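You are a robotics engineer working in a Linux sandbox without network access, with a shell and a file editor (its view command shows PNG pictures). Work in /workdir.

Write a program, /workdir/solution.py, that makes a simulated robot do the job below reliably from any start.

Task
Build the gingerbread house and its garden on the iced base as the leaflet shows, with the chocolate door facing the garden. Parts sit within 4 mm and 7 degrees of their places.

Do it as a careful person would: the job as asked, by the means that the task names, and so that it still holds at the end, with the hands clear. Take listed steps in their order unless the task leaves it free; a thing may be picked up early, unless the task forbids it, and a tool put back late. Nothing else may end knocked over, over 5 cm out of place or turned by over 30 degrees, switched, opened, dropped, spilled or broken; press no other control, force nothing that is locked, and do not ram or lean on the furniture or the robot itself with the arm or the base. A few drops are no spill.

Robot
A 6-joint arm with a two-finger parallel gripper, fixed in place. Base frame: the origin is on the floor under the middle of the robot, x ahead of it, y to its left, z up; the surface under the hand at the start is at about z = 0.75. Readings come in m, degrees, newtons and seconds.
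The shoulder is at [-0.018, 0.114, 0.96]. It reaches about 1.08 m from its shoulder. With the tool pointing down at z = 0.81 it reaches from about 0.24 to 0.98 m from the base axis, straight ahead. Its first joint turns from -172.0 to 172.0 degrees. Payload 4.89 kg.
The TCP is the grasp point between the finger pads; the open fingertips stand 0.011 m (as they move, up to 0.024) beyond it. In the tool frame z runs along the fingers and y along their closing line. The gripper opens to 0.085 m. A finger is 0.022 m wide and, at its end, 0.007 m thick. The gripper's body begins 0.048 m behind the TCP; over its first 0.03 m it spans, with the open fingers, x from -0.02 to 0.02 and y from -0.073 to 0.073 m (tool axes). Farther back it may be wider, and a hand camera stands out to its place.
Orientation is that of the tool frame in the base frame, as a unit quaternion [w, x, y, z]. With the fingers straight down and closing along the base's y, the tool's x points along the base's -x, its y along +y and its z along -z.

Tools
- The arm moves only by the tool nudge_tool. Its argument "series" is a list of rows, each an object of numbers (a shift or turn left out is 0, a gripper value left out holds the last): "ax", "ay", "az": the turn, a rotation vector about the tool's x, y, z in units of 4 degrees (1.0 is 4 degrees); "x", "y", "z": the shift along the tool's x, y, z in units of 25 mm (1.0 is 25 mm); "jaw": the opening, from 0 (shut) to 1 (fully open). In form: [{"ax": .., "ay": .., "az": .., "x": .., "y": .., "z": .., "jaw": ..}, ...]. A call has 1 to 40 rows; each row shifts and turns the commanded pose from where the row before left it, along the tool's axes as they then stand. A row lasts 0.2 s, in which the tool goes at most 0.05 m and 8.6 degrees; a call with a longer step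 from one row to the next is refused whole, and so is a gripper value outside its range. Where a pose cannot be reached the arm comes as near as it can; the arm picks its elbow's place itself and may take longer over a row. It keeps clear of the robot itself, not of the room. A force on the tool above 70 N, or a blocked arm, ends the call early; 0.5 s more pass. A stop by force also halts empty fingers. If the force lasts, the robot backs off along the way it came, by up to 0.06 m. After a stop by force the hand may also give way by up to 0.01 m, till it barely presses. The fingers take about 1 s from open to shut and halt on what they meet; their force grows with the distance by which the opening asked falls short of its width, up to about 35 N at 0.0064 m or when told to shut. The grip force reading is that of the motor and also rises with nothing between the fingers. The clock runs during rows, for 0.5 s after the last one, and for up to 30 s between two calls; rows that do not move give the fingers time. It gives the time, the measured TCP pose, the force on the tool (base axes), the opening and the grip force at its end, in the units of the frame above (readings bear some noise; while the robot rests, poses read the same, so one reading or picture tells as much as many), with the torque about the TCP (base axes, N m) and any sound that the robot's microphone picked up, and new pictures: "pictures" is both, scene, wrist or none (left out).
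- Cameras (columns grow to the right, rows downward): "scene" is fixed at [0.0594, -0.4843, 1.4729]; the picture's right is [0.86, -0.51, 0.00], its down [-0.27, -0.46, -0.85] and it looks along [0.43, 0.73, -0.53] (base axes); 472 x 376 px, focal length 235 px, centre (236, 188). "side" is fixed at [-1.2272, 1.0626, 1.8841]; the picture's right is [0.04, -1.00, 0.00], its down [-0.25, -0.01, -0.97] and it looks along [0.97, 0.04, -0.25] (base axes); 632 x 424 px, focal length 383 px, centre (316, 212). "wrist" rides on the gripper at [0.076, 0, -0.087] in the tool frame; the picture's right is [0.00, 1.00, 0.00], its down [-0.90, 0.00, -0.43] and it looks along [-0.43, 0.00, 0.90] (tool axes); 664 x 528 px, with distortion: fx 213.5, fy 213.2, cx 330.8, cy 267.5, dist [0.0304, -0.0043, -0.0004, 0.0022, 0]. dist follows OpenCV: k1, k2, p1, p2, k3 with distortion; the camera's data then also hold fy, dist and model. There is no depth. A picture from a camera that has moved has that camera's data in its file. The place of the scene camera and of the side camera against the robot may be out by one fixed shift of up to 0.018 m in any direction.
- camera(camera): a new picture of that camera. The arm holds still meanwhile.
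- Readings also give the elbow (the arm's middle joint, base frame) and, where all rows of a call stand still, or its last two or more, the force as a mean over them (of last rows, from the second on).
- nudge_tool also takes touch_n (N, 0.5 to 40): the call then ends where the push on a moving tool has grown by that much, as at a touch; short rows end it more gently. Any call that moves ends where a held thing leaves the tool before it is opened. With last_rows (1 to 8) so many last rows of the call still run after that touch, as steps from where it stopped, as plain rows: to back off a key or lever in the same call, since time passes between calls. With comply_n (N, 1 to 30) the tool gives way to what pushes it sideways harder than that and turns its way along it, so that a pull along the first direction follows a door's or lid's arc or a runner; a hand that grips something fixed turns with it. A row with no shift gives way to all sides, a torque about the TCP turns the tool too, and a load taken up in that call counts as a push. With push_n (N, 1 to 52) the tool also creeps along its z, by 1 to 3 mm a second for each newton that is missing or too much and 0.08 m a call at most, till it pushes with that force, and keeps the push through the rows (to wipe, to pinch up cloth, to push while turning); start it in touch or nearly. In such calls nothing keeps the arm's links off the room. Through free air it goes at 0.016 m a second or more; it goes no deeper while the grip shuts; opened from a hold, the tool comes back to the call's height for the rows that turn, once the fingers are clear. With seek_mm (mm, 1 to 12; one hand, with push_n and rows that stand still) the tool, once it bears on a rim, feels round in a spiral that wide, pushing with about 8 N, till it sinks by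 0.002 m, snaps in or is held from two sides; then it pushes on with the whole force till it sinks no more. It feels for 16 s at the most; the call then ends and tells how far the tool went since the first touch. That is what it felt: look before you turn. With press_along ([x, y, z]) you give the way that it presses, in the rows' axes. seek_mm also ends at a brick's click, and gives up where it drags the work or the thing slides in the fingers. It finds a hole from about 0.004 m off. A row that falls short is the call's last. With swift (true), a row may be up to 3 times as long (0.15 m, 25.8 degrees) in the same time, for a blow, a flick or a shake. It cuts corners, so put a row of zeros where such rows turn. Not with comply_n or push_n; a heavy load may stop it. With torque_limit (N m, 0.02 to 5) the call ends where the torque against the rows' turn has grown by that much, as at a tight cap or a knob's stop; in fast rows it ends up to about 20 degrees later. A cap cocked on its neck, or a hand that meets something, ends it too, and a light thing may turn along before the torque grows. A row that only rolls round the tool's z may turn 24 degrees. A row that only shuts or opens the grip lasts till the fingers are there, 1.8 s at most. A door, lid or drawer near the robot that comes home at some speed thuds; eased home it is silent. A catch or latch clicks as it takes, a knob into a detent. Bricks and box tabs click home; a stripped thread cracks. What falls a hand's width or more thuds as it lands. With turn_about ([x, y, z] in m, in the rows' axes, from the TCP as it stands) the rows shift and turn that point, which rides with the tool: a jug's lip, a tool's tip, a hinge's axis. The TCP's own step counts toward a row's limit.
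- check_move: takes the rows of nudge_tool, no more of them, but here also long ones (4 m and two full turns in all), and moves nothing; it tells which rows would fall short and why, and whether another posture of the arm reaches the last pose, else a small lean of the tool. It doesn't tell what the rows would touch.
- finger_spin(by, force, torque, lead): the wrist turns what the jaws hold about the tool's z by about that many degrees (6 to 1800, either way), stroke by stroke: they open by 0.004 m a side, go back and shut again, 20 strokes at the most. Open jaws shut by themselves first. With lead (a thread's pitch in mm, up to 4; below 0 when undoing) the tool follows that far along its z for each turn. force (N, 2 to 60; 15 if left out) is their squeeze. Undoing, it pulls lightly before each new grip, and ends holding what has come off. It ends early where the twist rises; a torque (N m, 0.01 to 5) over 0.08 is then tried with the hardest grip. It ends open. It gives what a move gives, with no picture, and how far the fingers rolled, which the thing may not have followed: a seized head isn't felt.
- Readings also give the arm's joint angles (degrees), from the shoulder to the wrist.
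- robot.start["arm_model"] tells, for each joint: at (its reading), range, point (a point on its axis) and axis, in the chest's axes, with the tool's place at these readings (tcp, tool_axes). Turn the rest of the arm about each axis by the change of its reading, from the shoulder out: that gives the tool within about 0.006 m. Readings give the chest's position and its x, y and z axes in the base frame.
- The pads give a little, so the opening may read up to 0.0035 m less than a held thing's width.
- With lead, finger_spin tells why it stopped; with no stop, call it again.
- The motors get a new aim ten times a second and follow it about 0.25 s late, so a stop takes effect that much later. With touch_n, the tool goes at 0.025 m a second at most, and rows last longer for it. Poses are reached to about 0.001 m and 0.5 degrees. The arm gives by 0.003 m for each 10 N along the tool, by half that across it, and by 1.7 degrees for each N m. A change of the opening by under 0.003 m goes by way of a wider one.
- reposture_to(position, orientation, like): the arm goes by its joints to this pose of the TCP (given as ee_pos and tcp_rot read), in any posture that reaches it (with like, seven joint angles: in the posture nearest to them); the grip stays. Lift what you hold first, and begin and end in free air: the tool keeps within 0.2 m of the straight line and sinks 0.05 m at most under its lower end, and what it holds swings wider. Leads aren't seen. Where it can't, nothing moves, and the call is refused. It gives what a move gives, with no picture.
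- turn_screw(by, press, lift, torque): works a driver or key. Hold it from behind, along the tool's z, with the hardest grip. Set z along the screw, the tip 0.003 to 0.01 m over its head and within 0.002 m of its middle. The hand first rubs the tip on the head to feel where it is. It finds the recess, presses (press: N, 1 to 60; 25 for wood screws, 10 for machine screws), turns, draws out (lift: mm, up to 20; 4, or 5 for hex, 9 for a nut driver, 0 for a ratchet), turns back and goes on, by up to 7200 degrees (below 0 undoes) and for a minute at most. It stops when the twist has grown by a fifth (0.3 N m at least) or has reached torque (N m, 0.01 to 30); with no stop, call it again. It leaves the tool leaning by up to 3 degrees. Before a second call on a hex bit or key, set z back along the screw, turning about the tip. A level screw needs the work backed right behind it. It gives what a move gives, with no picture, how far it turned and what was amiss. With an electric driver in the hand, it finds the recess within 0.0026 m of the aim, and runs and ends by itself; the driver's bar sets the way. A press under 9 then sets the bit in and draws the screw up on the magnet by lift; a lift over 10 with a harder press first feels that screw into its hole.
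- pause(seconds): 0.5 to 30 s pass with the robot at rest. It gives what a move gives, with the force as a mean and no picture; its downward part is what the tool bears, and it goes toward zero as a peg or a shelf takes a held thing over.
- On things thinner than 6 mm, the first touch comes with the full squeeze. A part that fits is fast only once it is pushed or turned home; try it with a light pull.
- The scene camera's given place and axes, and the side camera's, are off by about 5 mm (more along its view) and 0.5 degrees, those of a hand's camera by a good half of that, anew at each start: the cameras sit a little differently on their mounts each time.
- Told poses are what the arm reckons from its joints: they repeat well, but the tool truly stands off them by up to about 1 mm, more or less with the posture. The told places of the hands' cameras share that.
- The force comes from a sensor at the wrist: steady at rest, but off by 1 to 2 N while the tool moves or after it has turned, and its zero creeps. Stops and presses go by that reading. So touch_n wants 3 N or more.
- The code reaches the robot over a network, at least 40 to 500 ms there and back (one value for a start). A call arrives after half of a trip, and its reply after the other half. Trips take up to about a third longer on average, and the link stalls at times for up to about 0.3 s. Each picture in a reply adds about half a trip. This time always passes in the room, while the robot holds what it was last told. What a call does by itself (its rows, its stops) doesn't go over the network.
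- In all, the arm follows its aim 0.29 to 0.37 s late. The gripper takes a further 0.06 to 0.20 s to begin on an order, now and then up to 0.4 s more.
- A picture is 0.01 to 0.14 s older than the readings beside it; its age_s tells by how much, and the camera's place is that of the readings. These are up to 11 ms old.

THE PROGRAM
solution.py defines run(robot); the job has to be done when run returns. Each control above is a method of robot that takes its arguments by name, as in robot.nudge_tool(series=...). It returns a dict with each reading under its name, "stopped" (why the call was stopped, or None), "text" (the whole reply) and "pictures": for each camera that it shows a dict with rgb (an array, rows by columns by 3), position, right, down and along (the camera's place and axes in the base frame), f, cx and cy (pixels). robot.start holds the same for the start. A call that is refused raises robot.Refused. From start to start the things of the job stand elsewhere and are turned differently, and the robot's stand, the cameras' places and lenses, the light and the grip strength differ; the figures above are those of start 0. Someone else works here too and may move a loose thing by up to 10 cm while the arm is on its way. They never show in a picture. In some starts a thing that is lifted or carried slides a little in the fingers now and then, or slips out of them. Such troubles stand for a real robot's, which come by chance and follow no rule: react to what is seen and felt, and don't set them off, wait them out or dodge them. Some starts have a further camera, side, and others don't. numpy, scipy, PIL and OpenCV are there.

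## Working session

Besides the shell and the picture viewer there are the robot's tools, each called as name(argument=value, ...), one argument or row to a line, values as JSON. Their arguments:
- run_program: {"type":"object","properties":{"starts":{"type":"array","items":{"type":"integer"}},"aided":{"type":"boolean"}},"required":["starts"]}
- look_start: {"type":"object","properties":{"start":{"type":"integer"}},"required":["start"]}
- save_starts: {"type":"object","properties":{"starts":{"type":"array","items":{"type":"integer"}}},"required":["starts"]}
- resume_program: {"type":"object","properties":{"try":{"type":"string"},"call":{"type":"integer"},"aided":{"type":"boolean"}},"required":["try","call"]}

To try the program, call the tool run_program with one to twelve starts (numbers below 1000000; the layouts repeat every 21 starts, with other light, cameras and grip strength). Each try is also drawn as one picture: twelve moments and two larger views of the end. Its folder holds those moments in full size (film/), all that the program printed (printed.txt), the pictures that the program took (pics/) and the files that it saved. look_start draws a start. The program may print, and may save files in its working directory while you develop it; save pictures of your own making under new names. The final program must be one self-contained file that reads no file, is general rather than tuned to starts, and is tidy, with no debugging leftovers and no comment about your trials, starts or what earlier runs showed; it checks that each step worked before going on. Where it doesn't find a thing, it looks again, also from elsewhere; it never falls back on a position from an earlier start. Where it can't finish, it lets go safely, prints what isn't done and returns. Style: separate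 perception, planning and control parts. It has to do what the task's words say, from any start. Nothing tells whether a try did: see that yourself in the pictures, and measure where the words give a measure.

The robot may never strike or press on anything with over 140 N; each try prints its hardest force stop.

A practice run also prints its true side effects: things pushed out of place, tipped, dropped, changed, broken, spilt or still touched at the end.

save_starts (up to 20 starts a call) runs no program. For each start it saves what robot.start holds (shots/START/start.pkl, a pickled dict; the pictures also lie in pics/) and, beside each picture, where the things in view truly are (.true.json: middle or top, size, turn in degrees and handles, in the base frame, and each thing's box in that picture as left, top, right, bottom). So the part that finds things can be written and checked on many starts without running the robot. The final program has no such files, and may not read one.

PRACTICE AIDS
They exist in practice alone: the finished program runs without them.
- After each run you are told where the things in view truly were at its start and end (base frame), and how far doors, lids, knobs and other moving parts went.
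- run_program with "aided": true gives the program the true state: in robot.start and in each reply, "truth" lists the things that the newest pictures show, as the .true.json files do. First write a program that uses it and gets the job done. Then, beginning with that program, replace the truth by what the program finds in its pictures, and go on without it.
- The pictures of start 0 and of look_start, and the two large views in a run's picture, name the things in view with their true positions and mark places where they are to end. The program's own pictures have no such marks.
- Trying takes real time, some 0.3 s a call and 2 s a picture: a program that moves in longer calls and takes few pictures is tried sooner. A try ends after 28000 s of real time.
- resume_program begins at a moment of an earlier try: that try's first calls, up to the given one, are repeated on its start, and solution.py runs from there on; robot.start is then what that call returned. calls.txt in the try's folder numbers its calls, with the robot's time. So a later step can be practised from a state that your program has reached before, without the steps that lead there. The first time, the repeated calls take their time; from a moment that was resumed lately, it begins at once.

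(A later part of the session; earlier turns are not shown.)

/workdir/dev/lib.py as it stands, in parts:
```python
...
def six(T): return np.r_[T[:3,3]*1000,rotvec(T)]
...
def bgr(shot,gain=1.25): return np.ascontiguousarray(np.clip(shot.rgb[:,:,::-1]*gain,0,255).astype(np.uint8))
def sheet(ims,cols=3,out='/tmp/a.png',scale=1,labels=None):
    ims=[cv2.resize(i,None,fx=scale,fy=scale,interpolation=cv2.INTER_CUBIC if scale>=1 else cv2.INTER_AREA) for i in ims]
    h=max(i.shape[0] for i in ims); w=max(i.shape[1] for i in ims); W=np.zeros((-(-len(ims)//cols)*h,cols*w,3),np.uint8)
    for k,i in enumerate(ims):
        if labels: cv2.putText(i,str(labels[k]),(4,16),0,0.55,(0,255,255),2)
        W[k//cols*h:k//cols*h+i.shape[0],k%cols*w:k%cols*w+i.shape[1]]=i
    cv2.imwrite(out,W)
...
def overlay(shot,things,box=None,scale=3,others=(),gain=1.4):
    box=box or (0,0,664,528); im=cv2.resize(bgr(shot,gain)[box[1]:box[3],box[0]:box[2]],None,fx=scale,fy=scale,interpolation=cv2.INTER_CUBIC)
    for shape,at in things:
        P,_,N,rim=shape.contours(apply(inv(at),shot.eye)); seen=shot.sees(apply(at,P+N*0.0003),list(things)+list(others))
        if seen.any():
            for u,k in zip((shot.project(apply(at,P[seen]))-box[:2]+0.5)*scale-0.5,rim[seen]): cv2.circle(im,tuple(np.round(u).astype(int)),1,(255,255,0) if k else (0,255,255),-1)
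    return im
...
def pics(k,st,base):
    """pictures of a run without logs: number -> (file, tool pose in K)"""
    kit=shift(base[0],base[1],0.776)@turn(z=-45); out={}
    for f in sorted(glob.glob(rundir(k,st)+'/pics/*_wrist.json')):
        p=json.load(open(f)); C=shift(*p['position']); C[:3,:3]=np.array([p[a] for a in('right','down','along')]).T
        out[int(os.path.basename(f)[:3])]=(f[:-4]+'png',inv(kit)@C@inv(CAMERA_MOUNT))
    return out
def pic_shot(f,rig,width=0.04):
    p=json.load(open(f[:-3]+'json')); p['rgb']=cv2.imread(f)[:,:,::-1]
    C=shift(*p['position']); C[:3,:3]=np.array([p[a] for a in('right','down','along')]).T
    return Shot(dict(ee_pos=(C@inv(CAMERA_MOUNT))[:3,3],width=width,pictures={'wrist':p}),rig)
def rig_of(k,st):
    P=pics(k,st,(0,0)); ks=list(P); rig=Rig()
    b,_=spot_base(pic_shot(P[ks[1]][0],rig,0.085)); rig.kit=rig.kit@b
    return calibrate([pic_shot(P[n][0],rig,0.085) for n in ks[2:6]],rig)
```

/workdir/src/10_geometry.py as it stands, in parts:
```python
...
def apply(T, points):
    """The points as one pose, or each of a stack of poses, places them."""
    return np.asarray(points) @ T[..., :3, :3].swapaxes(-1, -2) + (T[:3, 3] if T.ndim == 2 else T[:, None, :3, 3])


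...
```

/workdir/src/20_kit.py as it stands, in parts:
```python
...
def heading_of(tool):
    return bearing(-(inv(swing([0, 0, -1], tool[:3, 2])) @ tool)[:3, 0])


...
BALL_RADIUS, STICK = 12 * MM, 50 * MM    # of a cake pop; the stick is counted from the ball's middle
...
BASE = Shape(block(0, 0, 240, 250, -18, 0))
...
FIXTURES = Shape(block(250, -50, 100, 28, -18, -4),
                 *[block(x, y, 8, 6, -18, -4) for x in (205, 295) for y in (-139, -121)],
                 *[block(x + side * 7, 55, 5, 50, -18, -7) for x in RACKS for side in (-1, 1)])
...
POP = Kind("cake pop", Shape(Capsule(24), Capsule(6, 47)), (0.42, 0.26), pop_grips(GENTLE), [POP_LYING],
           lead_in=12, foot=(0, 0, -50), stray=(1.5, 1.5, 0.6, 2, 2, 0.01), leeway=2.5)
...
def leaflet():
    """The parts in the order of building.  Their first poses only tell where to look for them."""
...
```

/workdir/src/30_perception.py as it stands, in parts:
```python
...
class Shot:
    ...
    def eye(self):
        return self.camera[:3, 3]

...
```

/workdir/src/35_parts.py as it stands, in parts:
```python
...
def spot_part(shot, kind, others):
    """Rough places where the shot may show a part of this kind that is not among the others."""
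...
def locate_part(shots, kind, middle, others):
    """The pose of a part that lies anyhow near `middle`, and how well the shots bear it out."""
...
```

run_program(
  starts=[252,253,254,255,256,257,258,259,260,261,262,263],
)

```text
start 252: the program ran to its end; ended at 1402 s after 551 calls; force stops 0; side effects: none; picture: runs/045_start252/film.png
truly, at the start (base frame, m): gingerbread wall middle [0.481, 0.389, 0.794], turned -135.0 degrees; door gable middle [0.413, 0.457, 0.808], turned -135.0 degrees; roof panel middle [0.354, 0.283, 0.772], turned 135.0 degrees; biscuit tree middle [0.735, 0.134, 0.799], turned -135.0 degrees; biscuit fence middle [0.803, 0.067, 0.78], turned -135.0 degrees; gingerbread wall middle [0.449, 0.421, 0.794], turned -135.0 degrees; plain gable middle [0.378, 0.491, 0.808], turned -135.0 degrees; roof panel middle [0.265, 0.371, 0.772], turned 135.0 degrees; biscuit tree middle [0.767, 0.103, 0.799], turned -135.0 degrees; biscuit fence middle [0.834, 0.035, 0.78], turned -135.0 degrees; candy stick middle [0.654, -0.046, 0.77], turned 45.0 degrees; iced base middle [0.569, 0.223, 0.767], turned -45.0 degrees; grey pastry board middle [0.555, 0.209, 0.761], turned -45.0 degrees; gingerbread leaflet middle [0.763, 0.476, 0.883], turned -41.0 degrees
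truly, at the end (base frame, m): gingerbread wall middle [0.628, 0.221, 0.801], turned -135.0 degrees; door gable middle [0.566, 0.22, 0.826], turned -45.0 degrees; roof panel middle [0.63, 0.218, 0.859], turned 135.0 degrees; biscuit tree middle [0.473, 0.248, 0.806], turned 135.0 degrees; biscuit fence middle [0.453, 0.194, 0.787], turned 135.0 degrees; cake pop middle [0.503, 0.207, 0.796], turned 141.0 degrees; gingerbread wall middle [0.567, 0.281, 0.801], turned -135.0 degrees; plain gable middle [0.627, 0.282, 0.826], turned 135.0 degrees; roof panel middle [0.565, 0.284, 0.859], turned 135.0 degrees; biscuit tree middle [0.595, 0.127, 0.806], turned -45.0 degrees; biscuit fence middle [0.54, 0.107, 0.787], turned -45.0 degrees; cake pop middle [0.554, 0.156, 0.796], turned 106.0 degrees; candy stick middle [0.597, 0.251, 0.884], turned -45.0 degrees; iced base middle [0.569, 0.223, 0.767], turned -45.0 degrees; grey pastry board middle [0.555, 0.209, 0.761], turned -45.0 degrees; gingerbread leaflet middle [0.763, 0.476, 0.883], turned -41.0 degrees
The house and its garden are built.

start 253: the program ran to its end; ended at 1686 s after 523 calls; force stops 0; side effects: none; picture: runs/045_start253/film.png
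truly, at the start (base frame, m): gingerbread wall middle [0.552, 0.53, 0.794], turned -135.0 degrees; door gable middle [0.483, 0.599, 0.808], turned -135.0 degrees; roof panel middle [0.424, 0.424, 0.772], turned 135.0 degrees; biscuit tree middle [0.806, 0.276, 0.799], turned -135.0 degrees; biscuit fence middle [0.873, 0.209, 0.78], turned -135.0 degrees; cake pop middle [0.558, 0.193, 0.766], turned -113.0 degrees; gingerbread wall middle [0.52, 0.562, 0.794], turned -135.0 degrees; plain gable middle [0.449, 0.633, 0.808], turned -135.0 degrees; roof panel middle [0.336, 0.513, 0.772], turned 135.0 degrees; biscuit tree middle [0.838, 0.244, 0.799], turned -135.0 degrees; biscuit fence middle [0.905, 0.177, 0.78], turned -135.0 degrees; cake pop middle [0.8, 0.317, 0.766], turned 134.0 degrees; candy stick middle [0.725, 0.095, 0.77], turned 45.0 degrees; grey pastry board middle [0.626, 0.35, 0.761], turned -45.0 degrees; iced base middle [0.64, 0.364, 0.767], turned -45.0 degrees
truly, at the end (base frame, m): gingerbread wall middle [0.699, 0.362, 0.801], turned -135.0 degrees; door gable middle [0.637, 0.361, 0.826], turned -45.0 degrees; roof panel middle [0.7, 0.359, 0.859], turned 135.0 degrees; biscuit tree middle [0.544, 0.39, 0.806], turned 135.0 degrees; biscuit fence middle [0.873, 0.209, 0.78], turned -135.0 degrees; gingerbread wall middle [0.638, 0.423, 0.801], turned -135.0 degrees; plain gable middle [0.699, 0.423, 0.826], turned 135.0 degrees; roof panel middle [0.635, 0.425, 0.859], turned 135.0 degrees; biscuit tree middle [0.665, 0.268, 0.806], turned -45.0 degrees; biscuit fence middle [0.905, 0.177, 0.78], turned -135.0 degrees; cake pop middle [0.78, 0.305, 0.766], turned 137.0 degrees; candy stick middle [0.667, 0.392, 0.884], turned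 135.0 degrees; iced base middle [0.64, 0.364, 0.767], turned -45.0 degrees; grey pastry board middle [0.626, 0.35, 0.761], turned -45.0 degrees; gingerbread leaflet middle [0.855, 0.587, 0.883], turned -34.0 degrees
Stopped because it would not go into its place.  Not in place: cake pop, cake pop, fence, fence.

start 254: the program ran to its end; ended at 1200 s after 514 calls; force stops 0; side effects: none; picture: runs/045_start254/film.png
truly, at the start (base frame, m): gingerbread wall middle [0.445, 0.424, 0.794], turned -135.0 degrees; door gable middle [0.377, 0.492, 0.808], turned -135.0 degrees; roof panel middle [0.318, 0.318, 0.772], turned 135.0 degrees; biscuit tree middle [0.7, 0.17, 0.799], turned -135.0 degrees; biscuit fence middle [0.767, 0.103, 0.78], turned -135.0 degrees; cake pop middle [0.636, 0.109, 0.766], turned 72.0 degrees; gingerbread wall middle [0.414, 0.456, 0.794], turned -135.0 degrees; plain gable middle [0.343, 0.527, 0.808], turned -135.0 degrees; roof panel middle [0.23, 0.407, 0.772], turned 135.0 degrees; biscuit tree middle [0.732, 0.138, 0.799], turned -135.0 degrees; biscuit fence middle [0.799, 0.071, 0.78], turned -135.0 degrees; candy stick middle [0.619, -0.011, 0.77], turned 45.0 degrees; iced base middle [0.534, 0.258, 0.767], turned -45.0 degrees; grey pastry board middle [0.52, 0.244, 0.761], turned -45.0 degrees
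truly, at the end (base frame, m): gingerbread wall middle [0.592, 0.256, 0.801], turned -135.0 degrees; door gable middle [0.53, 0.255, 0.826], turned -45.0 degrees; roof panel middle [0.594, 0.253, 0.859], turned 135.0 degrees; biscuit tree middle [0.438, 0.284, 0.806], turned 135.0 degrees; biscuit fence middle [0.418, 0.229, 0.787], turned 135.0 degrees; cake pop middle [0.467, 0.243, 0.796], turned 39.0 degrees; gingerbread wall middle [0.531, 0.316, 0.801], turned -135.0 degrees; plain gable middle [0.592, 0.317, 0.826], turned 135.0 degrees; roof panel middle [0.529, 0.319, 0.859], turned 135.0 degrees; biscuit tree middle [0.559, 0.162, 0.806], turned -45.0 degrees; biscuit fence middle [0.505, 0.141, 0.787], turned -45.0 degrees; cake pop middle [0.518, 0.192, 0.796], turned 105.0 degrees; candy stick middle [0.562, 0.286, 0.884], turned 135.0 degrees; iced base middle [0.534, 0.258, 0.767], turned -45.0 degrees; grey pastry board middle [0.52, 0.244, 0.761], turned -45.0 degrees; gingerbread leaflet middle [0.727, 0.504, 0.883], turned -44.0 degrees
The house and its garden are built.

start 255: the program ran to its end; ended at 1073 s after 426 calls; force stops 0; side effects: none; picture: runs/045_start255/film.png
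truly, at the start (base frame, m): gingerbread wall middle [0.481, 0.53, 0.794], turned -135.0 degrees; door gable middle [0.413, 0.599, 0.808], turned -135.0 degrees; roof panel middle [0.354, 0.424, 0.772], turned 135.0 degrees; biscuit tree middle [0.735, 0.276, 0.799], turned -135.0 degrees; biscuit fence middle [0.803, 0.209, 0.78], turned -135.0 degrees; cake pop middle [0.806, 0.336, 0.763], turned -21.0 degrees; gingerbread wall middle [0.449, 0.562, 0.794], turned -135.0 degrees; plain gable middle [0.378, 0.633, 0.808], turned -135.0 degrees; roof panel middle [0.265, 0.513, 0.772], turned 135.0 degrees; biscuit tree middle [0.767, 0.244, 0.799], turned -135.0 degrees; biscuit fence middle [0.834, 0.177, 0.78], turned -135.0 degrees; cake pop middle [0.732, 0.131, 0.791], turned 135.0 degrees; candy stick middle [0.654, 0.095, 0.77], turned 45.0 degrees; iced base middle [0.569, 0.364, 0.767], turned -45.0 degrees; grey pastry board middle [0.555, 0.35, 0.761], turned -45.0 degrees
truly, at the end (base frame, m): gingerbread wall middle [0.628, 0.362, 0.801], turned -135.0 degrees; door gable middle [0.566, 0.361, 0.826], turned -45.0 degrees; roof panel middle [0.63, 0.359, 0.859], turned 135.0 degrees; biscuit tree middle [0.473, 0.39, 0.806], turned 135.0 degrees; biscuit fence middle [0.453, 0.335, 0.787], turned 135.0 degrees; cake pop middle [0.503, 0.349, 0.796], turned 125.0 degrees; gingerbread wall middle [0.567, 0.423, 0.801], turned -135.0 degrees; plain gable middle [0.628, 0.423, 0.826], turned 135.0 degrees; roof panel middle [0.565, 0.425, 0.859], turned 135.0 degrees; biscuit tree middle [0.595, 0.268, 0.806], turned -45.0 degrees; biscuit fence middle [0.54, 0.247, 0.787], turned -45.0 degrees; cake pop middle [0.553, 0.298, 0.796], turned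 120.0 degrees; candy stick middle [0.597, 0.392, 0.884], turned -45.0 degrees; iced base middle [0.569, 0.364, 0.767], turned -45.0 degrees; grey pastry board middle [0.555, 0.35, 0.761], turned -45.0 degrees; gingerbread leaflet middle [0.739, 0.625, 0.883], turned -39.0 degrees
The house and its garden are built.

start 256: the program ran to its end; ended at 1242 s after 492 calls; force stops 0; side effects: none; picture: runs/045_start256/film.png
truly, at the start (base frame, m): gingerbread wall middle [0.481, 0.53, 0.794], turned -135.0 degrees; door gable middle [0.413, 0.599, 0.808], turned -135.0 degrees; roof panel middle [0.354, 0.424, 0.772], turned 135.0 degrees; biscuit tree middle [0.735, 0.276, 0.799], turned -135.0 degrees; biscuit fence middle [0.803, 0.209, 0.78], turned -135.0 degrees; cake pop middle [0.655, 0.172, 0.773], turned -74.0 degrees; gingerbread wall middle [0.449, 0.562, 0.794], turned -135.0 degrees; plain gable middle [0.378, 0.633, 0.808], turned -135.0 degrees; roof panel middle [0.265, 0.513, 0.772], turned 135.0 degrees; biscuit tree middle [0.767, 0.244, 0.799], turned -135.0 degrees; biscuit fence middle [0.834, 0.177, 0.78], turned -135.0 degrees; cake pop middle [0.428, 0.239, 0.761], turned -81.0 degrees; candy stick middle [0.654, 0.095, 0.77], turned 45.0 degrees
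truly, at the end (base frame, m): gingerbread wall middle [0.628, 0.362, 0.801], turned -135.0 degrees; door gable middle [0.566, 0.361, 0.826], turned -45.0 degrees; roof panel middle [0.63, 0.36, 0.859], turned 135.0 degrees; biscuit tree middle [0.473, 0.39, 0.806], turned 135.0 degrees; biscuit fence middle [0.453, 0.335, 0.787], turned 135.0 degrees; cake pop middle [0.502, 0.349, 0.796], turned 157.0 degrees; gingerbread wall middle [0.567, 0.423, 0.801], turned -135.0 degrees; plain gable middle [0.628, 0.423, 0.826], turned 135.0 degrees; roof panel middle [0.565, 0.425, 0.859], turned 135.0 degrees; biscuit tree middle [0.595, 0.268, 0.806], turned -45.0 degrees; biscuit fence middle [0.54, 0.248, 0.787], turned -45.0 degrees; cake pop middle [0.554, 0.298, 0.796], turned 37.0 degrees; candy stick middle [0.597, 0.392, 0.884], turned -45.0 degrees; iced base middle [0.569, 0.364, 0.767], turned -45.0 degrees; grey pastry board middle [0.555, 0.35, 0.761], turned -45.0 degrees; gingerbread leaflet middle [0.747, 0.573, 0.883], turned -42.0 degrees
The house and its garden are built.

start 257: the program ran to its end; ended at 1189 s after 442 calls; force stops 0; side effects: none; picture: runs/045_start257/film.png
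truly, at the start (base frame, m): gingerbread wall middle [0.481, 0.53, 0.794], turned -135.0 degrees; door gable middle [0.413, 0.599, 0.808], turned -135.0 degrees; roof panel middle [0.354, 0.424, 0.772], turned 135.0 degrees; biscuit tree middle [0.735, 0.276, 0.799], turned -135.0 degrees; cake pop middle [0.676, 0.265, 0.766], turned 129.0 degrees; gingerbread wall middle [0.449, 0.562, 0.794], turned -135.0 degrees; plain gable middle [0.378, 0.633, 0.808], turned -135.0 degrees; roof panel middle [0.265, 0.513, 0.772], turned 135.0 degrees; biscuit tree middle [0.767, 0.244, 0.799], turned -135.0 degrees; biscuit fence middle [0.834, 0.177, 0.78], turned -135.0 degrees; cake pop middle [0.533, 0.161, 0.766], turned -94.0 degrees; candy stick middle [0.654, 0.095, 0.77], turned 45.0 degrees
truly, at the end (base frame, m): gingerbread wall middle [0.628, 0.362, 0.801], turned -135.0 degrees; door gable middle [0.566, 0.361, 0.826], turned -45.0 degrees; roof panel middle [0.63, 0.36, 0.859], turned 135.0 degrees; biscuit tree middle [0.473, 0.39, 0.806], turned 135.0 degrees; biscuit fence middle [0.452, 0.335, 0.787], turned 135.0 degrees; cake pop middle [0.503, 0.349, 0.796], turned -96.0 degrees; gingerbread wall middle [0.567, 0.423, 0.801], turned -135.0 degrees; plain gable middle [0.628, 0.423, 0.826], turned 135.0 degrees; roof panel middle [0.564, 0.425, 0.859], turned 135.0 degrees; biscuit tree middle [0.595, 0.268, 0.806], turned -45.0 degrees; biscuit fence middle [0.54, 0.247, 0.787], turned -45.0 degrees; cake pop middle [0.554, 0.298, 0.796], turned 130.0 degrees; candy stick middle [0.597, 0.392, 0.884], turned -45.0 degrees; iced base middle [0.569, 0.364, 0.767], turned -45.0 degrees; grey pastry board middle [0.555, 0.35, 0.761], turned -45.0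 degrees; gingerbread leaflet middle [0.77, 0.589, 0.883], turned -54.0 degrees
The house and its garden are built.

start 258: the program ran to its end; ended at 1039 s after 441 calls; force stops 0; side effects: none; picture: runs/045_start258/film.png
truly, at the start (base frame, m): gingerbread wall middle [0.481, 0.46, 0.794], turned -135.0 degrees; door gable middle [0.413, 0.528, 0.808], turned -135.0 degrees; roof panel middle [0.354, 0.354, 0.772], turned 135.0 degrees; biscuit tree middle [0.735, 0.205, 0.799], turned -135.0 degrees; biscuit fence middle [0.803, 0.138, 0.78], turned -135.0 degrees; cake pop middle [0.583, 0.025, 0.766], turned -146.0 degrees; gingerbread wall middle [0.449, 0.491, 0.794], turned -135.0 degrees; plain gable middle [0.378, 0.562, 0.808], turned -135.0 degrees; roof panel middle [0.265, 0.442, 0.772], turned 135.0 degrees; biscuit tree middle [0.767, 0.173, 0.799], turned -135.0 degrees; biscuit fence middle [0.834, 0.106, 0.78], turned -135.0 degrees; cake pop middle [0.517, 0.111, 0.766], turned 98.0 degrees; candy stick middle [0.654, 0.025, 0.77], turned 45.0 degrees; grey pastry board middle [0.555, 0.279, 0.761], turned -45.0 degrees; iced base middle [0.569, 0.293, 0.767], turned -45.0 degrees
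truly, at the end (base frame, m): gingerbread wall middle [0.628, 0.291, 0.801], turned -135.0 degrees; door gable middle [0.566, 0.29, 0.826], turned -45.0 degrees; roof panel middle [0.63, 0.289, 0.859], turned 135.0 degrees; biscuit tree middle [0.473, 0.319, 0.806], turned 135.0 degrees; biscuit fence middle [0.453, 0.264, 0.787], turned 135.0 degrees; cake pop middle [0.554, 0.226, 0.796], turned 112.0 degrees; gingerbread wall middle [0.567, 0.352, 0.801], turned -135.0 degrees; plain gable middle [0.628, 0.352, 0.826], turned 135.0 degrees; roof panel middle [0.565, 0.354, 0.859], turned 135.0 degrees; biscuit tree middle [0.595, 0.197, 0.806], turned -45.0 degrees; biscuit fence middle [0.54, 0.177, 0.787], turned -45.0 degrees; cake pop middle [0.503, 0.278, 0.796], turned 142.0 degrees; candy stick middle [0.597, 0.321, 0.884], turned 135.0 degrees; iced base middle [0.569, 0.293, 0.767], turned -45.0 degrees; grey pastry board middle [0.555, 0.279, 0.761], turned -45.0 degrees; gingerbread leaflet middle [0.761, 0.495, 0.883], turned -41.0 degrees
The house and its garden are built.

start 259: the program ran to its end; ended at 1742 s after 724 calls; force stops 0; side effects: none; picture: runs/045_start259/film.png
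truly, at the start (base frame, m): gingerbread wall middle [0.41, 0.389, 0.794], turned -135.0 degrees; door gable middle [0.342, 0.457, 0.808], turned -135.0 degrees; roof panel middle [0.283, 0.283, 0.772], turned 135.0 degrees; biscuit tree middle [0.665, 0.134, 0.799], turned -135.0 degrees; biscuit fence middle [0.732, 0.067, 0.78], turned -135.0 degrees; cake pop middle [0.645, 0.066, 0.766], turned -153.0 degrees; gingerbread wall middle [0.378, 0.421, 0.794], turned -135.0 degrees; plain gable middle [0.308, 0.491, 0.808], turned -135.0 degrees; roof panel middle [0.194, 0.371, 0.772], turned 135.0 degrees; biscuit tree middle [0.697, 0.103, 0.799], turned -135.0 degrees; biscuit fence middle [0.764, 0.035, 0.78], turned -135.0 degrees; cake pop middle [0.713, 0.188, 0.766], turned -26.0 degrees; candy stick middle [0.583, -0.046, 0.77], turned 45.0 degrees; iced base middle [0.499, 0.223, 0.767], turned -45.0 degrees; grey pastry board middle [0.484, 0.209, 0.761], turned -45.0 degrees; gingerbread leaflet middle [0.698, 0.467, 0.883], turned -56.0 degrees
truly, at the end (base frame, m): gingerbread wall middle [0.557, 0.221, 0.801], turned 45.0 degrees; door gable middle [0.495, 0.22, 0.826], turned -45.0 degrees; roof panel middle [0.559, 0.218, 0.859], turned 135.0 degrees; biscuit tree middle [0.402, 0.249, 0.806], turned 135.0 degrees; biscuit fence middle [0.382, 0.194, 0.787], turned 135.0 degrees; cake pop middle [0.433, 0.207, 0.796], turned 140.0 degrees; gingerbread wall middle [0.496, 0.282, 0.801], turned 45.0 degrees; plain gable middle [0.557, 0.282, 0.826], turned 135.0 degrees; roof panel middle [0.494, 0.284, 0.859], turned 135.0 degrees; biscuit tree middle [0.524, 0.126, 0.806], turned -45.0 degrees; biscuit fence middle [0.47, 0.106, 0.787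], turned -45.0 degrees; cake pop middle [0.483, 0.157, 0.796], turned 111.0 degrees; candy stick middle [0.526, 0.25, 0.884], turned -45.0 degrees; iced base middle [0.499, 0.223, 0.767], turned -45.0 degrees; grey pastry board middle [0.484, 0.209, 0.761], turned -45.0 degrees; gingerbread leaflet middle [0.698, 0.467, 0.883], turned -56.0 degrees
The house and its garden are built.

start 260: the program ran to its end; ended at 1161 s after 452 calls; force stops 0; side effects: none; picture: runs/045_start260/film.png
truly, at the start (base frame, m): gingerbread wall middle [0.481, 0.389, 0.794], turned -135.0 degrees; door gable middle [0.413, 0.457, 0.808], turned -135.0 degrees; roof panel middle [0.354, 0.283, 0.772], turned 135.0 degrees; biscuit tree middle [0.735, 0.134, 0.799], turned -135.0 degrees; biscuit fence middle [0.803, 0.067, 0.78], turned -135.0 degrees; gingerbread wall middle [0.449, 0.421, 0.794], turned -135.0 degrees; plain gable middle [0.378, 0.491, 0.808], turned -135.0 degrees; roof panel middle [0.265, 0.371, 0.772], turned 135.0 degrees; biscuit tree middle [0.767, 0.103, 0.799], turned -135.0 degrees; biscuit fence middle [0.834, 0.035, 0.78], turned -135.0 degrees; cake pop middle [0.578, -0.04, 0.764], turned 148.0 degrees; candy stick middle [0.654, -0.046, 0.77], turned 45.0 degrees
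truly, at the end (base frame, m): gingerbread wall middle [0.628, 0.22, 0.801], turned -135.0 degrees; door gable middle [0.566, 0.219, 0.826], turned -45.0 degrees; roof panel middle [0.63, 0.219, 0.859], turned 135.0 degrees; biscuit tree middle [0.473, 0.248, 0.806], turned 135.0 degrees; biscuit fence middle [0.452, 0.194, 0.787], turned 135.0 degrees; cake pop middle [0.554, 0.156, 0.796], turned 112.0 degrees; gingerbread wall middle [0.567, 0.281, 0.801], turned -135.0 degrees; plain gable middle [0.628, 0.281, 0.826], turned 135.0 degrees; roof panel middle [0.565, 0.284, 0.859], turned 135.0 degrees; biscuit tree middle [0.594, 0.127, 0.806], turned -45.0 degrees; biscuit fence middle [0.54, 0.106, 0.787], turned -45.0 degrees; cake pop middle [0.503, 0.207, 0.796], turned 173.0 degrees; candy stick middle [0.597, 0.251, 0.884], turned -45.0 degrees; iced base middle [0.569, 0.223, 0.767], turned -45.0 degrees; grey pastry board middle [0.555, 0.209, 0.761], turned -45.0 degrees; gingerbread leaflet middle [0.788, 0.43, 0.883], turned -50.0 degrees
The house and its garden are built.

start 261: the program ran to its end; ended at 2082 s after 957 calls; force stops 0; side effects: none; picture: runs/045_start261/film.png
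truly, at the start (base frame, m): gingerbread wall middle [0.41, 0.46, 0.794], turned -135.0 degrees; door gable middle [0.342, 0.528, 0.808], turned -135.0 degrees; roof panel middle [0.283, 0.354, 0.772], turned 135.0 degrees; biscuit tree middle [0.665, 0.205, 0.799], turned -135.0 degrees; biscuit fence middle [0.732, 0.138, 0.78], turned -135.0 degrees; cake pop middle [0.699, 0.263, 0.766], turned -57.0 degrees; gingerbread wall middle [0.378, 0.491, 0.794], turned -135.0 degrees; plain gable middle [0.308, 0.562, 0.808], turned -135.0 degrees; roof panel middle [0.194, 0.442, 0.772], turned 135.0 degrees; biscuit tree middle [0.697, 0.173, 0.799], turned -135.0 degrees; biscuit fence middle [0.764, 0.106, 0.78], turned -135.0 degrees; cake pop middle [0.476, 0.092, 0.766], turned -24.0 degrees; candy stick middle [0.583, 0.025, 0.77], turned 45.0 degrees; iced base middle [0.499, 0.293, 0.767], turned -45.0 degrees; gingerbread leaflet middle [0.702, 0.494, 0.883], turned -45.0 degrees; grey pastry board middle [0.484, 0.279, 0.761], turned -45.0 degrees
truly, at the end (base frame, m): gingerbread wall middle [0.557, 0.291, 0.801], turned -135.0 degrees; door gable middle [0.495, 0.29, 0.826], turned -45.0 degrees; roof panel middle [0.559, 0.289, 0.859], turned 135.0 degrees; biscuit tree middle [0.402, 0.318, 0.806], turned 135.0 degrees; biscuit fence middle [0.382, 0.265, 0.787], turned 135.0 degrees; cake pop middle [0.432, 0.278, 0.796], turned 125.0 degrees; gingerbread wall middle [0.496, 0.352, 0.801], turned -135.0 degrees; plain gable middle [0.557, 0.352, 0.826], turned 135.0 degrees; roof panel middle [0.494, 0.354, 0.859], turned 135.0 degrees; biscuit tree middle [0.524, 0.197, 0.806], turned -45.0 degrees; biscuit fence middle [0.47, 0.177, 0.787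], turned -45.0 degrees; cake pop middle [0.483, 0.227, 0.796], turned 133.0 degrees; candy stick middle [0.527, 0.322, 0.884], turned -45.0 degrees; iced base middle [0.499, 0.293, 0.767], turned -45.0 degrees; grey pastry board middle [0.484, 0.279, 0.761], turned -45.0 degrees; gingerbread leaflet middle [0.702, 0.494, 0.883], turned -45.0 degrees
The house and its garden are built.

start 262: the program ran to its end; ended at 1698 s after 659 calls; force stops 0; side effects: none; picture: runs/045_start262/film.png
truly, at the start (base frame, m): gingerbread wall middle [0.481, 0.389, 0.794], turned -135.0 degrees; door gable middle [0.413, 0.457, 0.808], turned -135.0 degrees; roof panel middle [0.354, 0.283, 0.772], turned 135.0 degrees; biscuit tree middle [0.735, 0.134, 0.799], turned -135.0 degrees; biscuit fence middle [0.803, 0.067, 0.78], turned -135.0 degrees; cake pop middle [0.653, 0.028, 0.766], turned -129.0 degrees; gingerbread wall middle [0.449, 0.421, 0.794], turned -135.0 degrees; plain gable middle [0.378, 0.491, 0.808], turned -135.0 degrees; roof panel middle [0.265, 0.371, 0.772], turned 135.0 degrees; biscuit tree middle [0.767, 0.103, 0.799], turned -135.0 degrees; biscuit fence middle [0.834, 0.035, 0.78], turned -135.0 degrees; cake pop middle [0.582, -0.019, 0.766], turned 41.0 degrees; candy stick middle [0.654, -0.046, 0.77], turned 45.0 degrees
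truly, at the end (base frame, m): gingerbread wall middle [0.628, 0.22, 0.801], turned 45.0 degrees; door gable middle [0.566, 0.219, 0.826], turned -45.0 degrees; roof panel middle [0.631, 0.218, 0.859], turned 135.0 degrees; biscuit tree middle [0.473, 0.249, 0.806], turned 135.0 degrees; biscuit fence middle [0.453, 0.193, 0.787], turned 135.0 degrees; cake pop middle [0.502, 0.208, 0.796], turned 144.0 degrees; gingerbread wall middle [0.567, 0.281, 0.801], turned -135.0 degrees; plain gable middle [0.628, 0.281, 0.826], turned 135.0 degrees; roof panel middle [0.565, 0.283, 0.859], turned 135.0 degrees; biscuit tree middle [0.595, 0.126, 0.806], turned -45.0 degrees; biscuit fence middle [0.54, 0.105, 0.787], turned -45.0 degrees; cake pop middle [0.554, 0.155, 0.795], turned 128.0 degrees; candy stick middle [0.597, 0.25, 0.884], turned 135.0 degrees; iced base middle [0.569, 0.223, 0.767], turned -45.0 degrees; grey pastry board middle [0.555, 0.209, 0.761], turned -45.0 degrees; gingerbread leaflet middle [0.76, 0.432, 0.883], turned -42.0 degrees
The house and its garden are built.

start 263: the program ran to its end; ended at 1248 s after 532 calls; force stops 0; side effects: none; picture: runs/045_start263/film.png
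truly, at the start (base frame, m): gingerbread wall middle [0.41, 0.389, 0.794], turned -135.0 degrees; door gable middle [0.342, 0.457, 0.808], turned -135.0 degrees; roof panel middle [0.283, 0.283, 0.772], turned 135.0 degrees; biscuit tree middle [0.665, 0.134, 0.799], turned -135.0 degrees; biscuit fence middle [0.732, 0.067, 0.78], turned -135.0 degrees; cake pop middle [0.736, 0.153, 0.766], turned 10.0 degrees; gingerbread wall middle [0.378, 0.421, 0.794], turned -135.0 degrees; plain gable middle [0.308, 0.491, 0.808], turned -135.0 degrees; roof panel middle [0.194, 0.371, 0.772], turned 135.0 degrees; biscuit tree middle [0.697, 0.103, 0.799], turned -135.0 degrees; biscuit fence middle [0.764, 0.035, 0.78], turned -135.0 degrees; cake pop middle [0.375, 0.105, 0.766], turned 164.0 degrees; candy stick middle [0.583, -0.046, 0.77], turned 45.0 degrees
truly, at the end (base frame, m): gingerbread wall middle [0.558, 0.221, 0.801], turned -135.0 degrees; door gable middle [0.496, 0.22, 0.826], turned -45.0 degrees; roof panel middle [0.56, 0.218, 0.859], turned 135.0 degrees; biscuit tree middle [0.403, 0.248, 0.806], turned 135.0 degrees; biscuit fence middle [0.732, 0.067, 0.78], turned -135.0 degrees; cake pop middle [0.684, 0.147, 0.773], turned 16.0 degrees; gingerbread wall middle [0.497, 0.281, 0.801], turned -135.0 degrees; plain gable middle [0.558, 0.281, 0.826], turned -45.0 degrees; roof panel middle [0.494, 0.284, 0.859], turned 135.0 degrees; biscuit tree middle [0.524, 0.127, 0.806], turned -45.0 degrees; biscuit fence middle [0.764, 0.035, 0.78], turned -135.0 degrees; cake pop middle [0.432, 0.207, 0.796], turned 158.0 degrees; candy stick middle [0.527, 0.251, 0.884], turned -45.0 degrees; iced base middle [0.499, 0.223, 0.767], turned -45.0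 degrees; grey pastry board middle [0.484, 0.209, 0.761], turned -45.0 degrees; gingerbread leaflet middle [0.696, 0.417, 0.883], turned -43.0 degrees
Stopped because there is no room to grip it.  Not in place: cake pop, fence, fence.
```

```bash
cd /workdir/dev; cat > /tmp/t.py <<'E'
from lib import *
for st,base in ((253,(0.64,0.364)),(263,(0.499,0.223))):
    P=pics(45,st,base); ks=list(P); print(st,len(ks))
    print('; '.join('%d %s h%.0f'%(n,(P[n][1][:3,3]*1000).round().astype(int).tolist(),heading_of(P[n][1])) for n in ks if n>(335 if st==253 else 455)).replace(', ',','))
E
python3 - < /tmp/t.py | cut -c1-7000
```

```text
253 266
342 [181,54,61] h90; 343 [181,55,75] h90; 344 [164,45,78] h83; 345 [144,28,72] h75; 346 [129,8,84] h66; 347 [114,-14,85] h57; 349 [99,-35,85] h49; 350 [81,-54,85] h39; 351 [59,-68,84] h31; 352 [38,-73,85] h24; 353 [12,-75,95] h18; 354 [-19,-71,97] h11; 355 [-43,-64,84] h6; 356 [-85,-50,85] h0; 358 [-85,-50,76] h-0; 359 [-85,-50,69] h-0; 362 [-85,-50,124] h-0; 363 [226,54,117] h90; 378 [226,55,61] h90; 379 [226,55,75] h90; 380 [215,44,78] h97; 381 [198,26,77] h108; 382 [187,11,78] h115; 383 [171,-11,67] h126; 384 [154,-32,66] h137; 385 [143,-44,84] h144; 387 [126,-57,85] h155; 388 [110,-61,85] h165; 389 [87,-50,85] h-180; 393 [87,-50,76] h-180; 394 [87,-50,69] h-180; 397 [87,-51,124] h-180; 398 [149,125,73] h90; 402 [1,-20,189] h90; 404 [149,119,140] h90; 405 [98,118,88] h90; 406 [182,105,88] h90; 407 [147,28,88] h90; 408 [148,105,73] h90; 412 [1,-20,189] h90; 413 [148,99,141] h90; 415 [97,100,112] h90; 416 [197,100,86] h90; 417 [147,9,86] h90; 418 [148,24,73] h90; 422 [1,-21,189] h90; 423 [147,80,140] h90; 424 [98,109,111] h90; 425 [198,109,87] h90; 426 [148,19,86] h90; 428 [148,33,73] h90; 432 [1,-19,190] h90; 433 [149,89,140] h90; 434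 [98,118,86] h90; 435 [198,117,87] h90; 436 [148,28,87] h90; 437 [148,42,73] h90; 442 [1,-19,190] h90; 443 [148,98,139] h90; 444 [97,128,84] h90; 445 [183,115,84] h90; 446 [147,38,84] h90; 447 [147,113,73] h90; 451 [2,-20,190] h90; 452 [148,108,140] h90; 454 [97,106,88] h90; 455 [198,105,88] h90; 456 [147,16,88] h90; 457 [147,31,73] h90; 461 [2,-19,189] h90; 462 [148,87,139] h90; 463 [97,116,88] h90; 464 [199,116,88] h90; 465 [148,25,87] h90; 466 [147,39,73] h90; 471 [1,-20,191] h90; 472 [148,96,139] h90; 473 [97,125,86] h90; 474 [183,112,87] h90; 475 [147,35,86] h90; 476 [148,111,72] h90; 480 [2,-20,190] h90; 481 [148,105,140] h90; 482 [98,105,113] h90; 483 [198,104,88] h90; 485 [148,15,87] h90; 486 [147,29,73] h90; 490 [2,-21,190] h90; 491 [148,86,140] h90; 492 [97,114,111] h90; 493 [198,115,87] h90; 494 [147,25,86] h90; 495 [147,38,73] h90; 500 [1,-20,190] h90; 501 [148,94,140] h90; 502 [96,124,86] h90; 503 [182,110,87] h90; 504 [147,34,87] h90; 505 [147,110,73] h90; 509 [1,-20,189] h90; 510 [147,103,141] h90; 511 [98,104,113] h90; 512 [198,103,88] h90; 513 [148,13,88] h90; 514 [147,27,73] h90; 519 [1,-21,190] h90; 520 [148,84,139] h90; 521 [97,112,112] h90; 522 [197,113,87] h90; 523 [147,23,86] h90; 524 [147,37,73] h90; 528 [1,-21,189] h90; 529 [147,93,140] h90; 530 [97,123,111] h90; 531 [182,110,85] h90; 532 [147,32,86] h90; 533 [147,109,73] h90; 538 [1,-20,190] h90; 539 [147,102,140] h90; 540 [97,101,113] h90; 541 [198,102,89] h90; 542 [147,12,88] h90; 543 [148,26,73] h90; 547 [2,-20,190] h90; 548 [147,82,139] h90; 549 [97,108,112] h90; 550 [198,108,88] h90; 551 [146,18,87] h90; 552 [147,32,73] h90; 557 [1,-19,190] h90; 558 [147,88,140] h90; 559 [96,115,89] h90; 560 [196,115,89] h90; 561 [145,26,89] h90; 562 [153,102,73] h75; 566 [1,-20,190] h90; 567 [146,98,140] h90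; 568 [91,95,94] h90; 569 [192,95,95] h90; 570 [142,6,95] h90; 571 [142,22,73] h90; 576 [1,-19,189] h90; 577 [142,79,139] h90; 578 [91,103,95] h90; 579 [191,103,95] h90; 580 [140,13,95] h90; 581 [142,31,73] h90
263 216
502 [235,102,10] h-46; 503 [235,102,24] h-46; 509 [235,102,64] h-46; 510 [-1,-21,190] h90; 511 [234,101,65] h-46; 571 [236,103,9] h-44; 572 [235,104,24] h-43; 573 [209,61,28] h-18; 580 [255,-133,64] h-57; 581 [-1,-21,189] h90; 582 [255,-136,64] h-67; 583 [-1,-20,189] h90; 584 [252,-108,140] h90; 585 [145,138,99] h90; 586 [245,138,97] h90; 587 [196,48,73] h90
```

View /workdir/runs/045_start253/film.png

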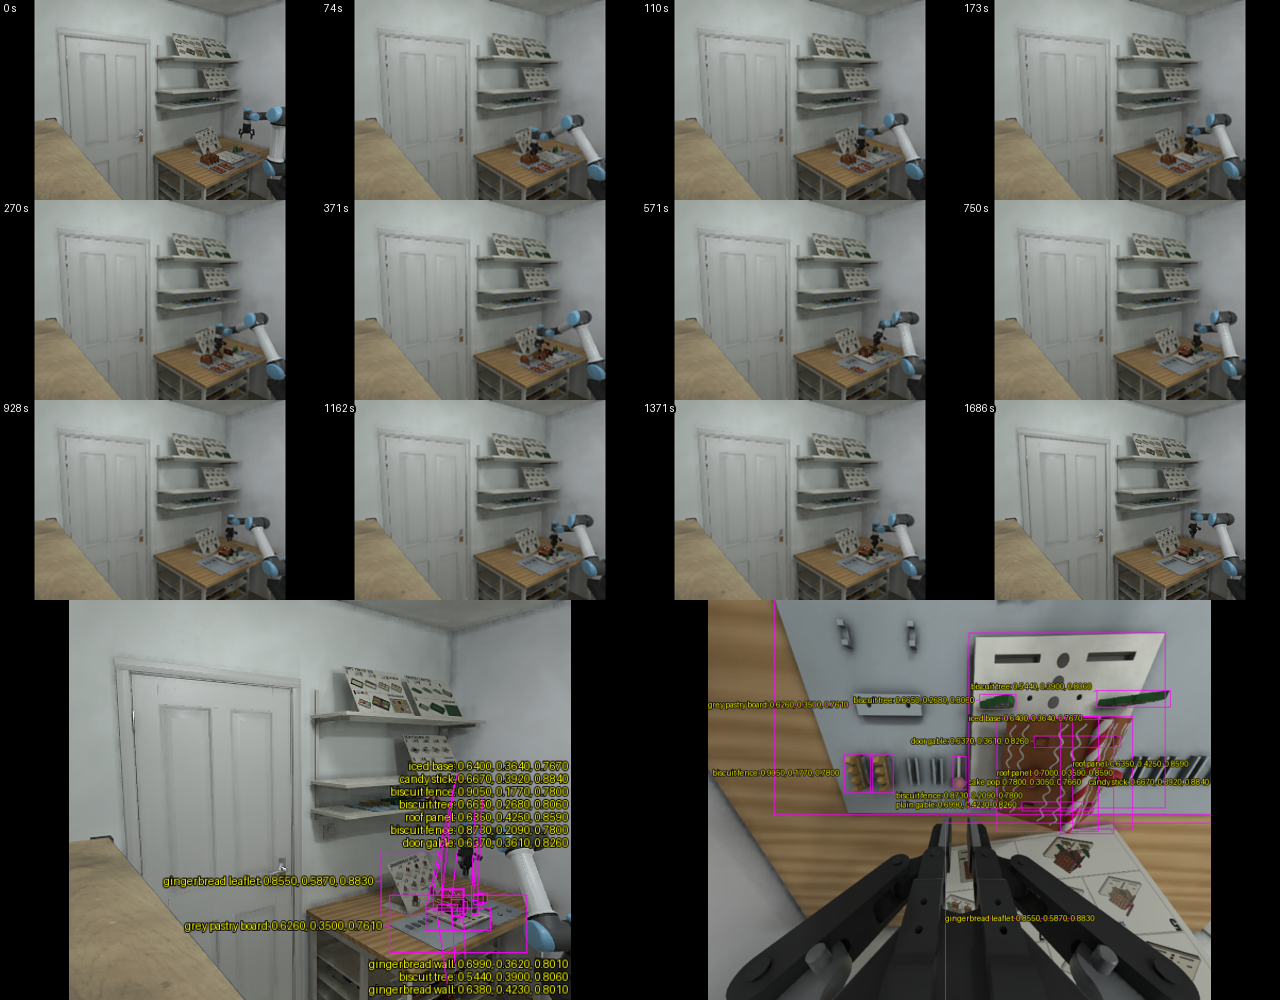

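```bash
cd /workdir/dev; cat > /tmp/t.py <<'E'
from lib import *
import lib; lib.note=lambda *a:0
rig,_=rig_of(45,263); pickle.dump((rig.kit,rig.mount,rig.gain),open('/tmp/rig263.pkl','wb')); P=pics(45,263,(0.499,0.223))
S={n:pic_shot(P[n][0],rig,0.04 if n>580 else 0.022) for n in (503,572,573,584,585,586,587)}
parts=leaflet()
for p in parts[:10]: p.pose=p.seats[0]; p.missing=False
th=[(BASE,np.eye(4)),(FIXTURES,np.eye(4))]+[(q.kind.shape,q.pose) for q in parts if not q.missing]
m=spot_part(S[584],POP,th); print(m)
pose,sup=locate_part([S[n] for n in (584,585,586,587)],POP,m[0],th); print(six(pose),pose[:3,2],sup,apply(pose,[0,0,-STICK])*1000)
pickle.dump(pose,open('/tmp/pose263.pkl','wb'))
sheet([bgr(S[n],1.4)[0:400,130:530] for n in (572,573)]+[overlay(S[n],[(POP.shape,pose)],(180,40,480,340),4/3) for n in (585,586,587)],5,labels=[572,573,585,586,587],scale=0.8)
E
time python3 - < /tmp/t.py
```

```text
[array([ 0.20,  0.10, -0.03])]
[202.23  69.79  -6.59 122.34 -24.33 108.23] [ 0.92 -0.38 -0.12] 0.9333333333333333 [156.38  88.78  -0.49]
real	0m11.708s
user	0m12.006s
sys	0m0.234s
```

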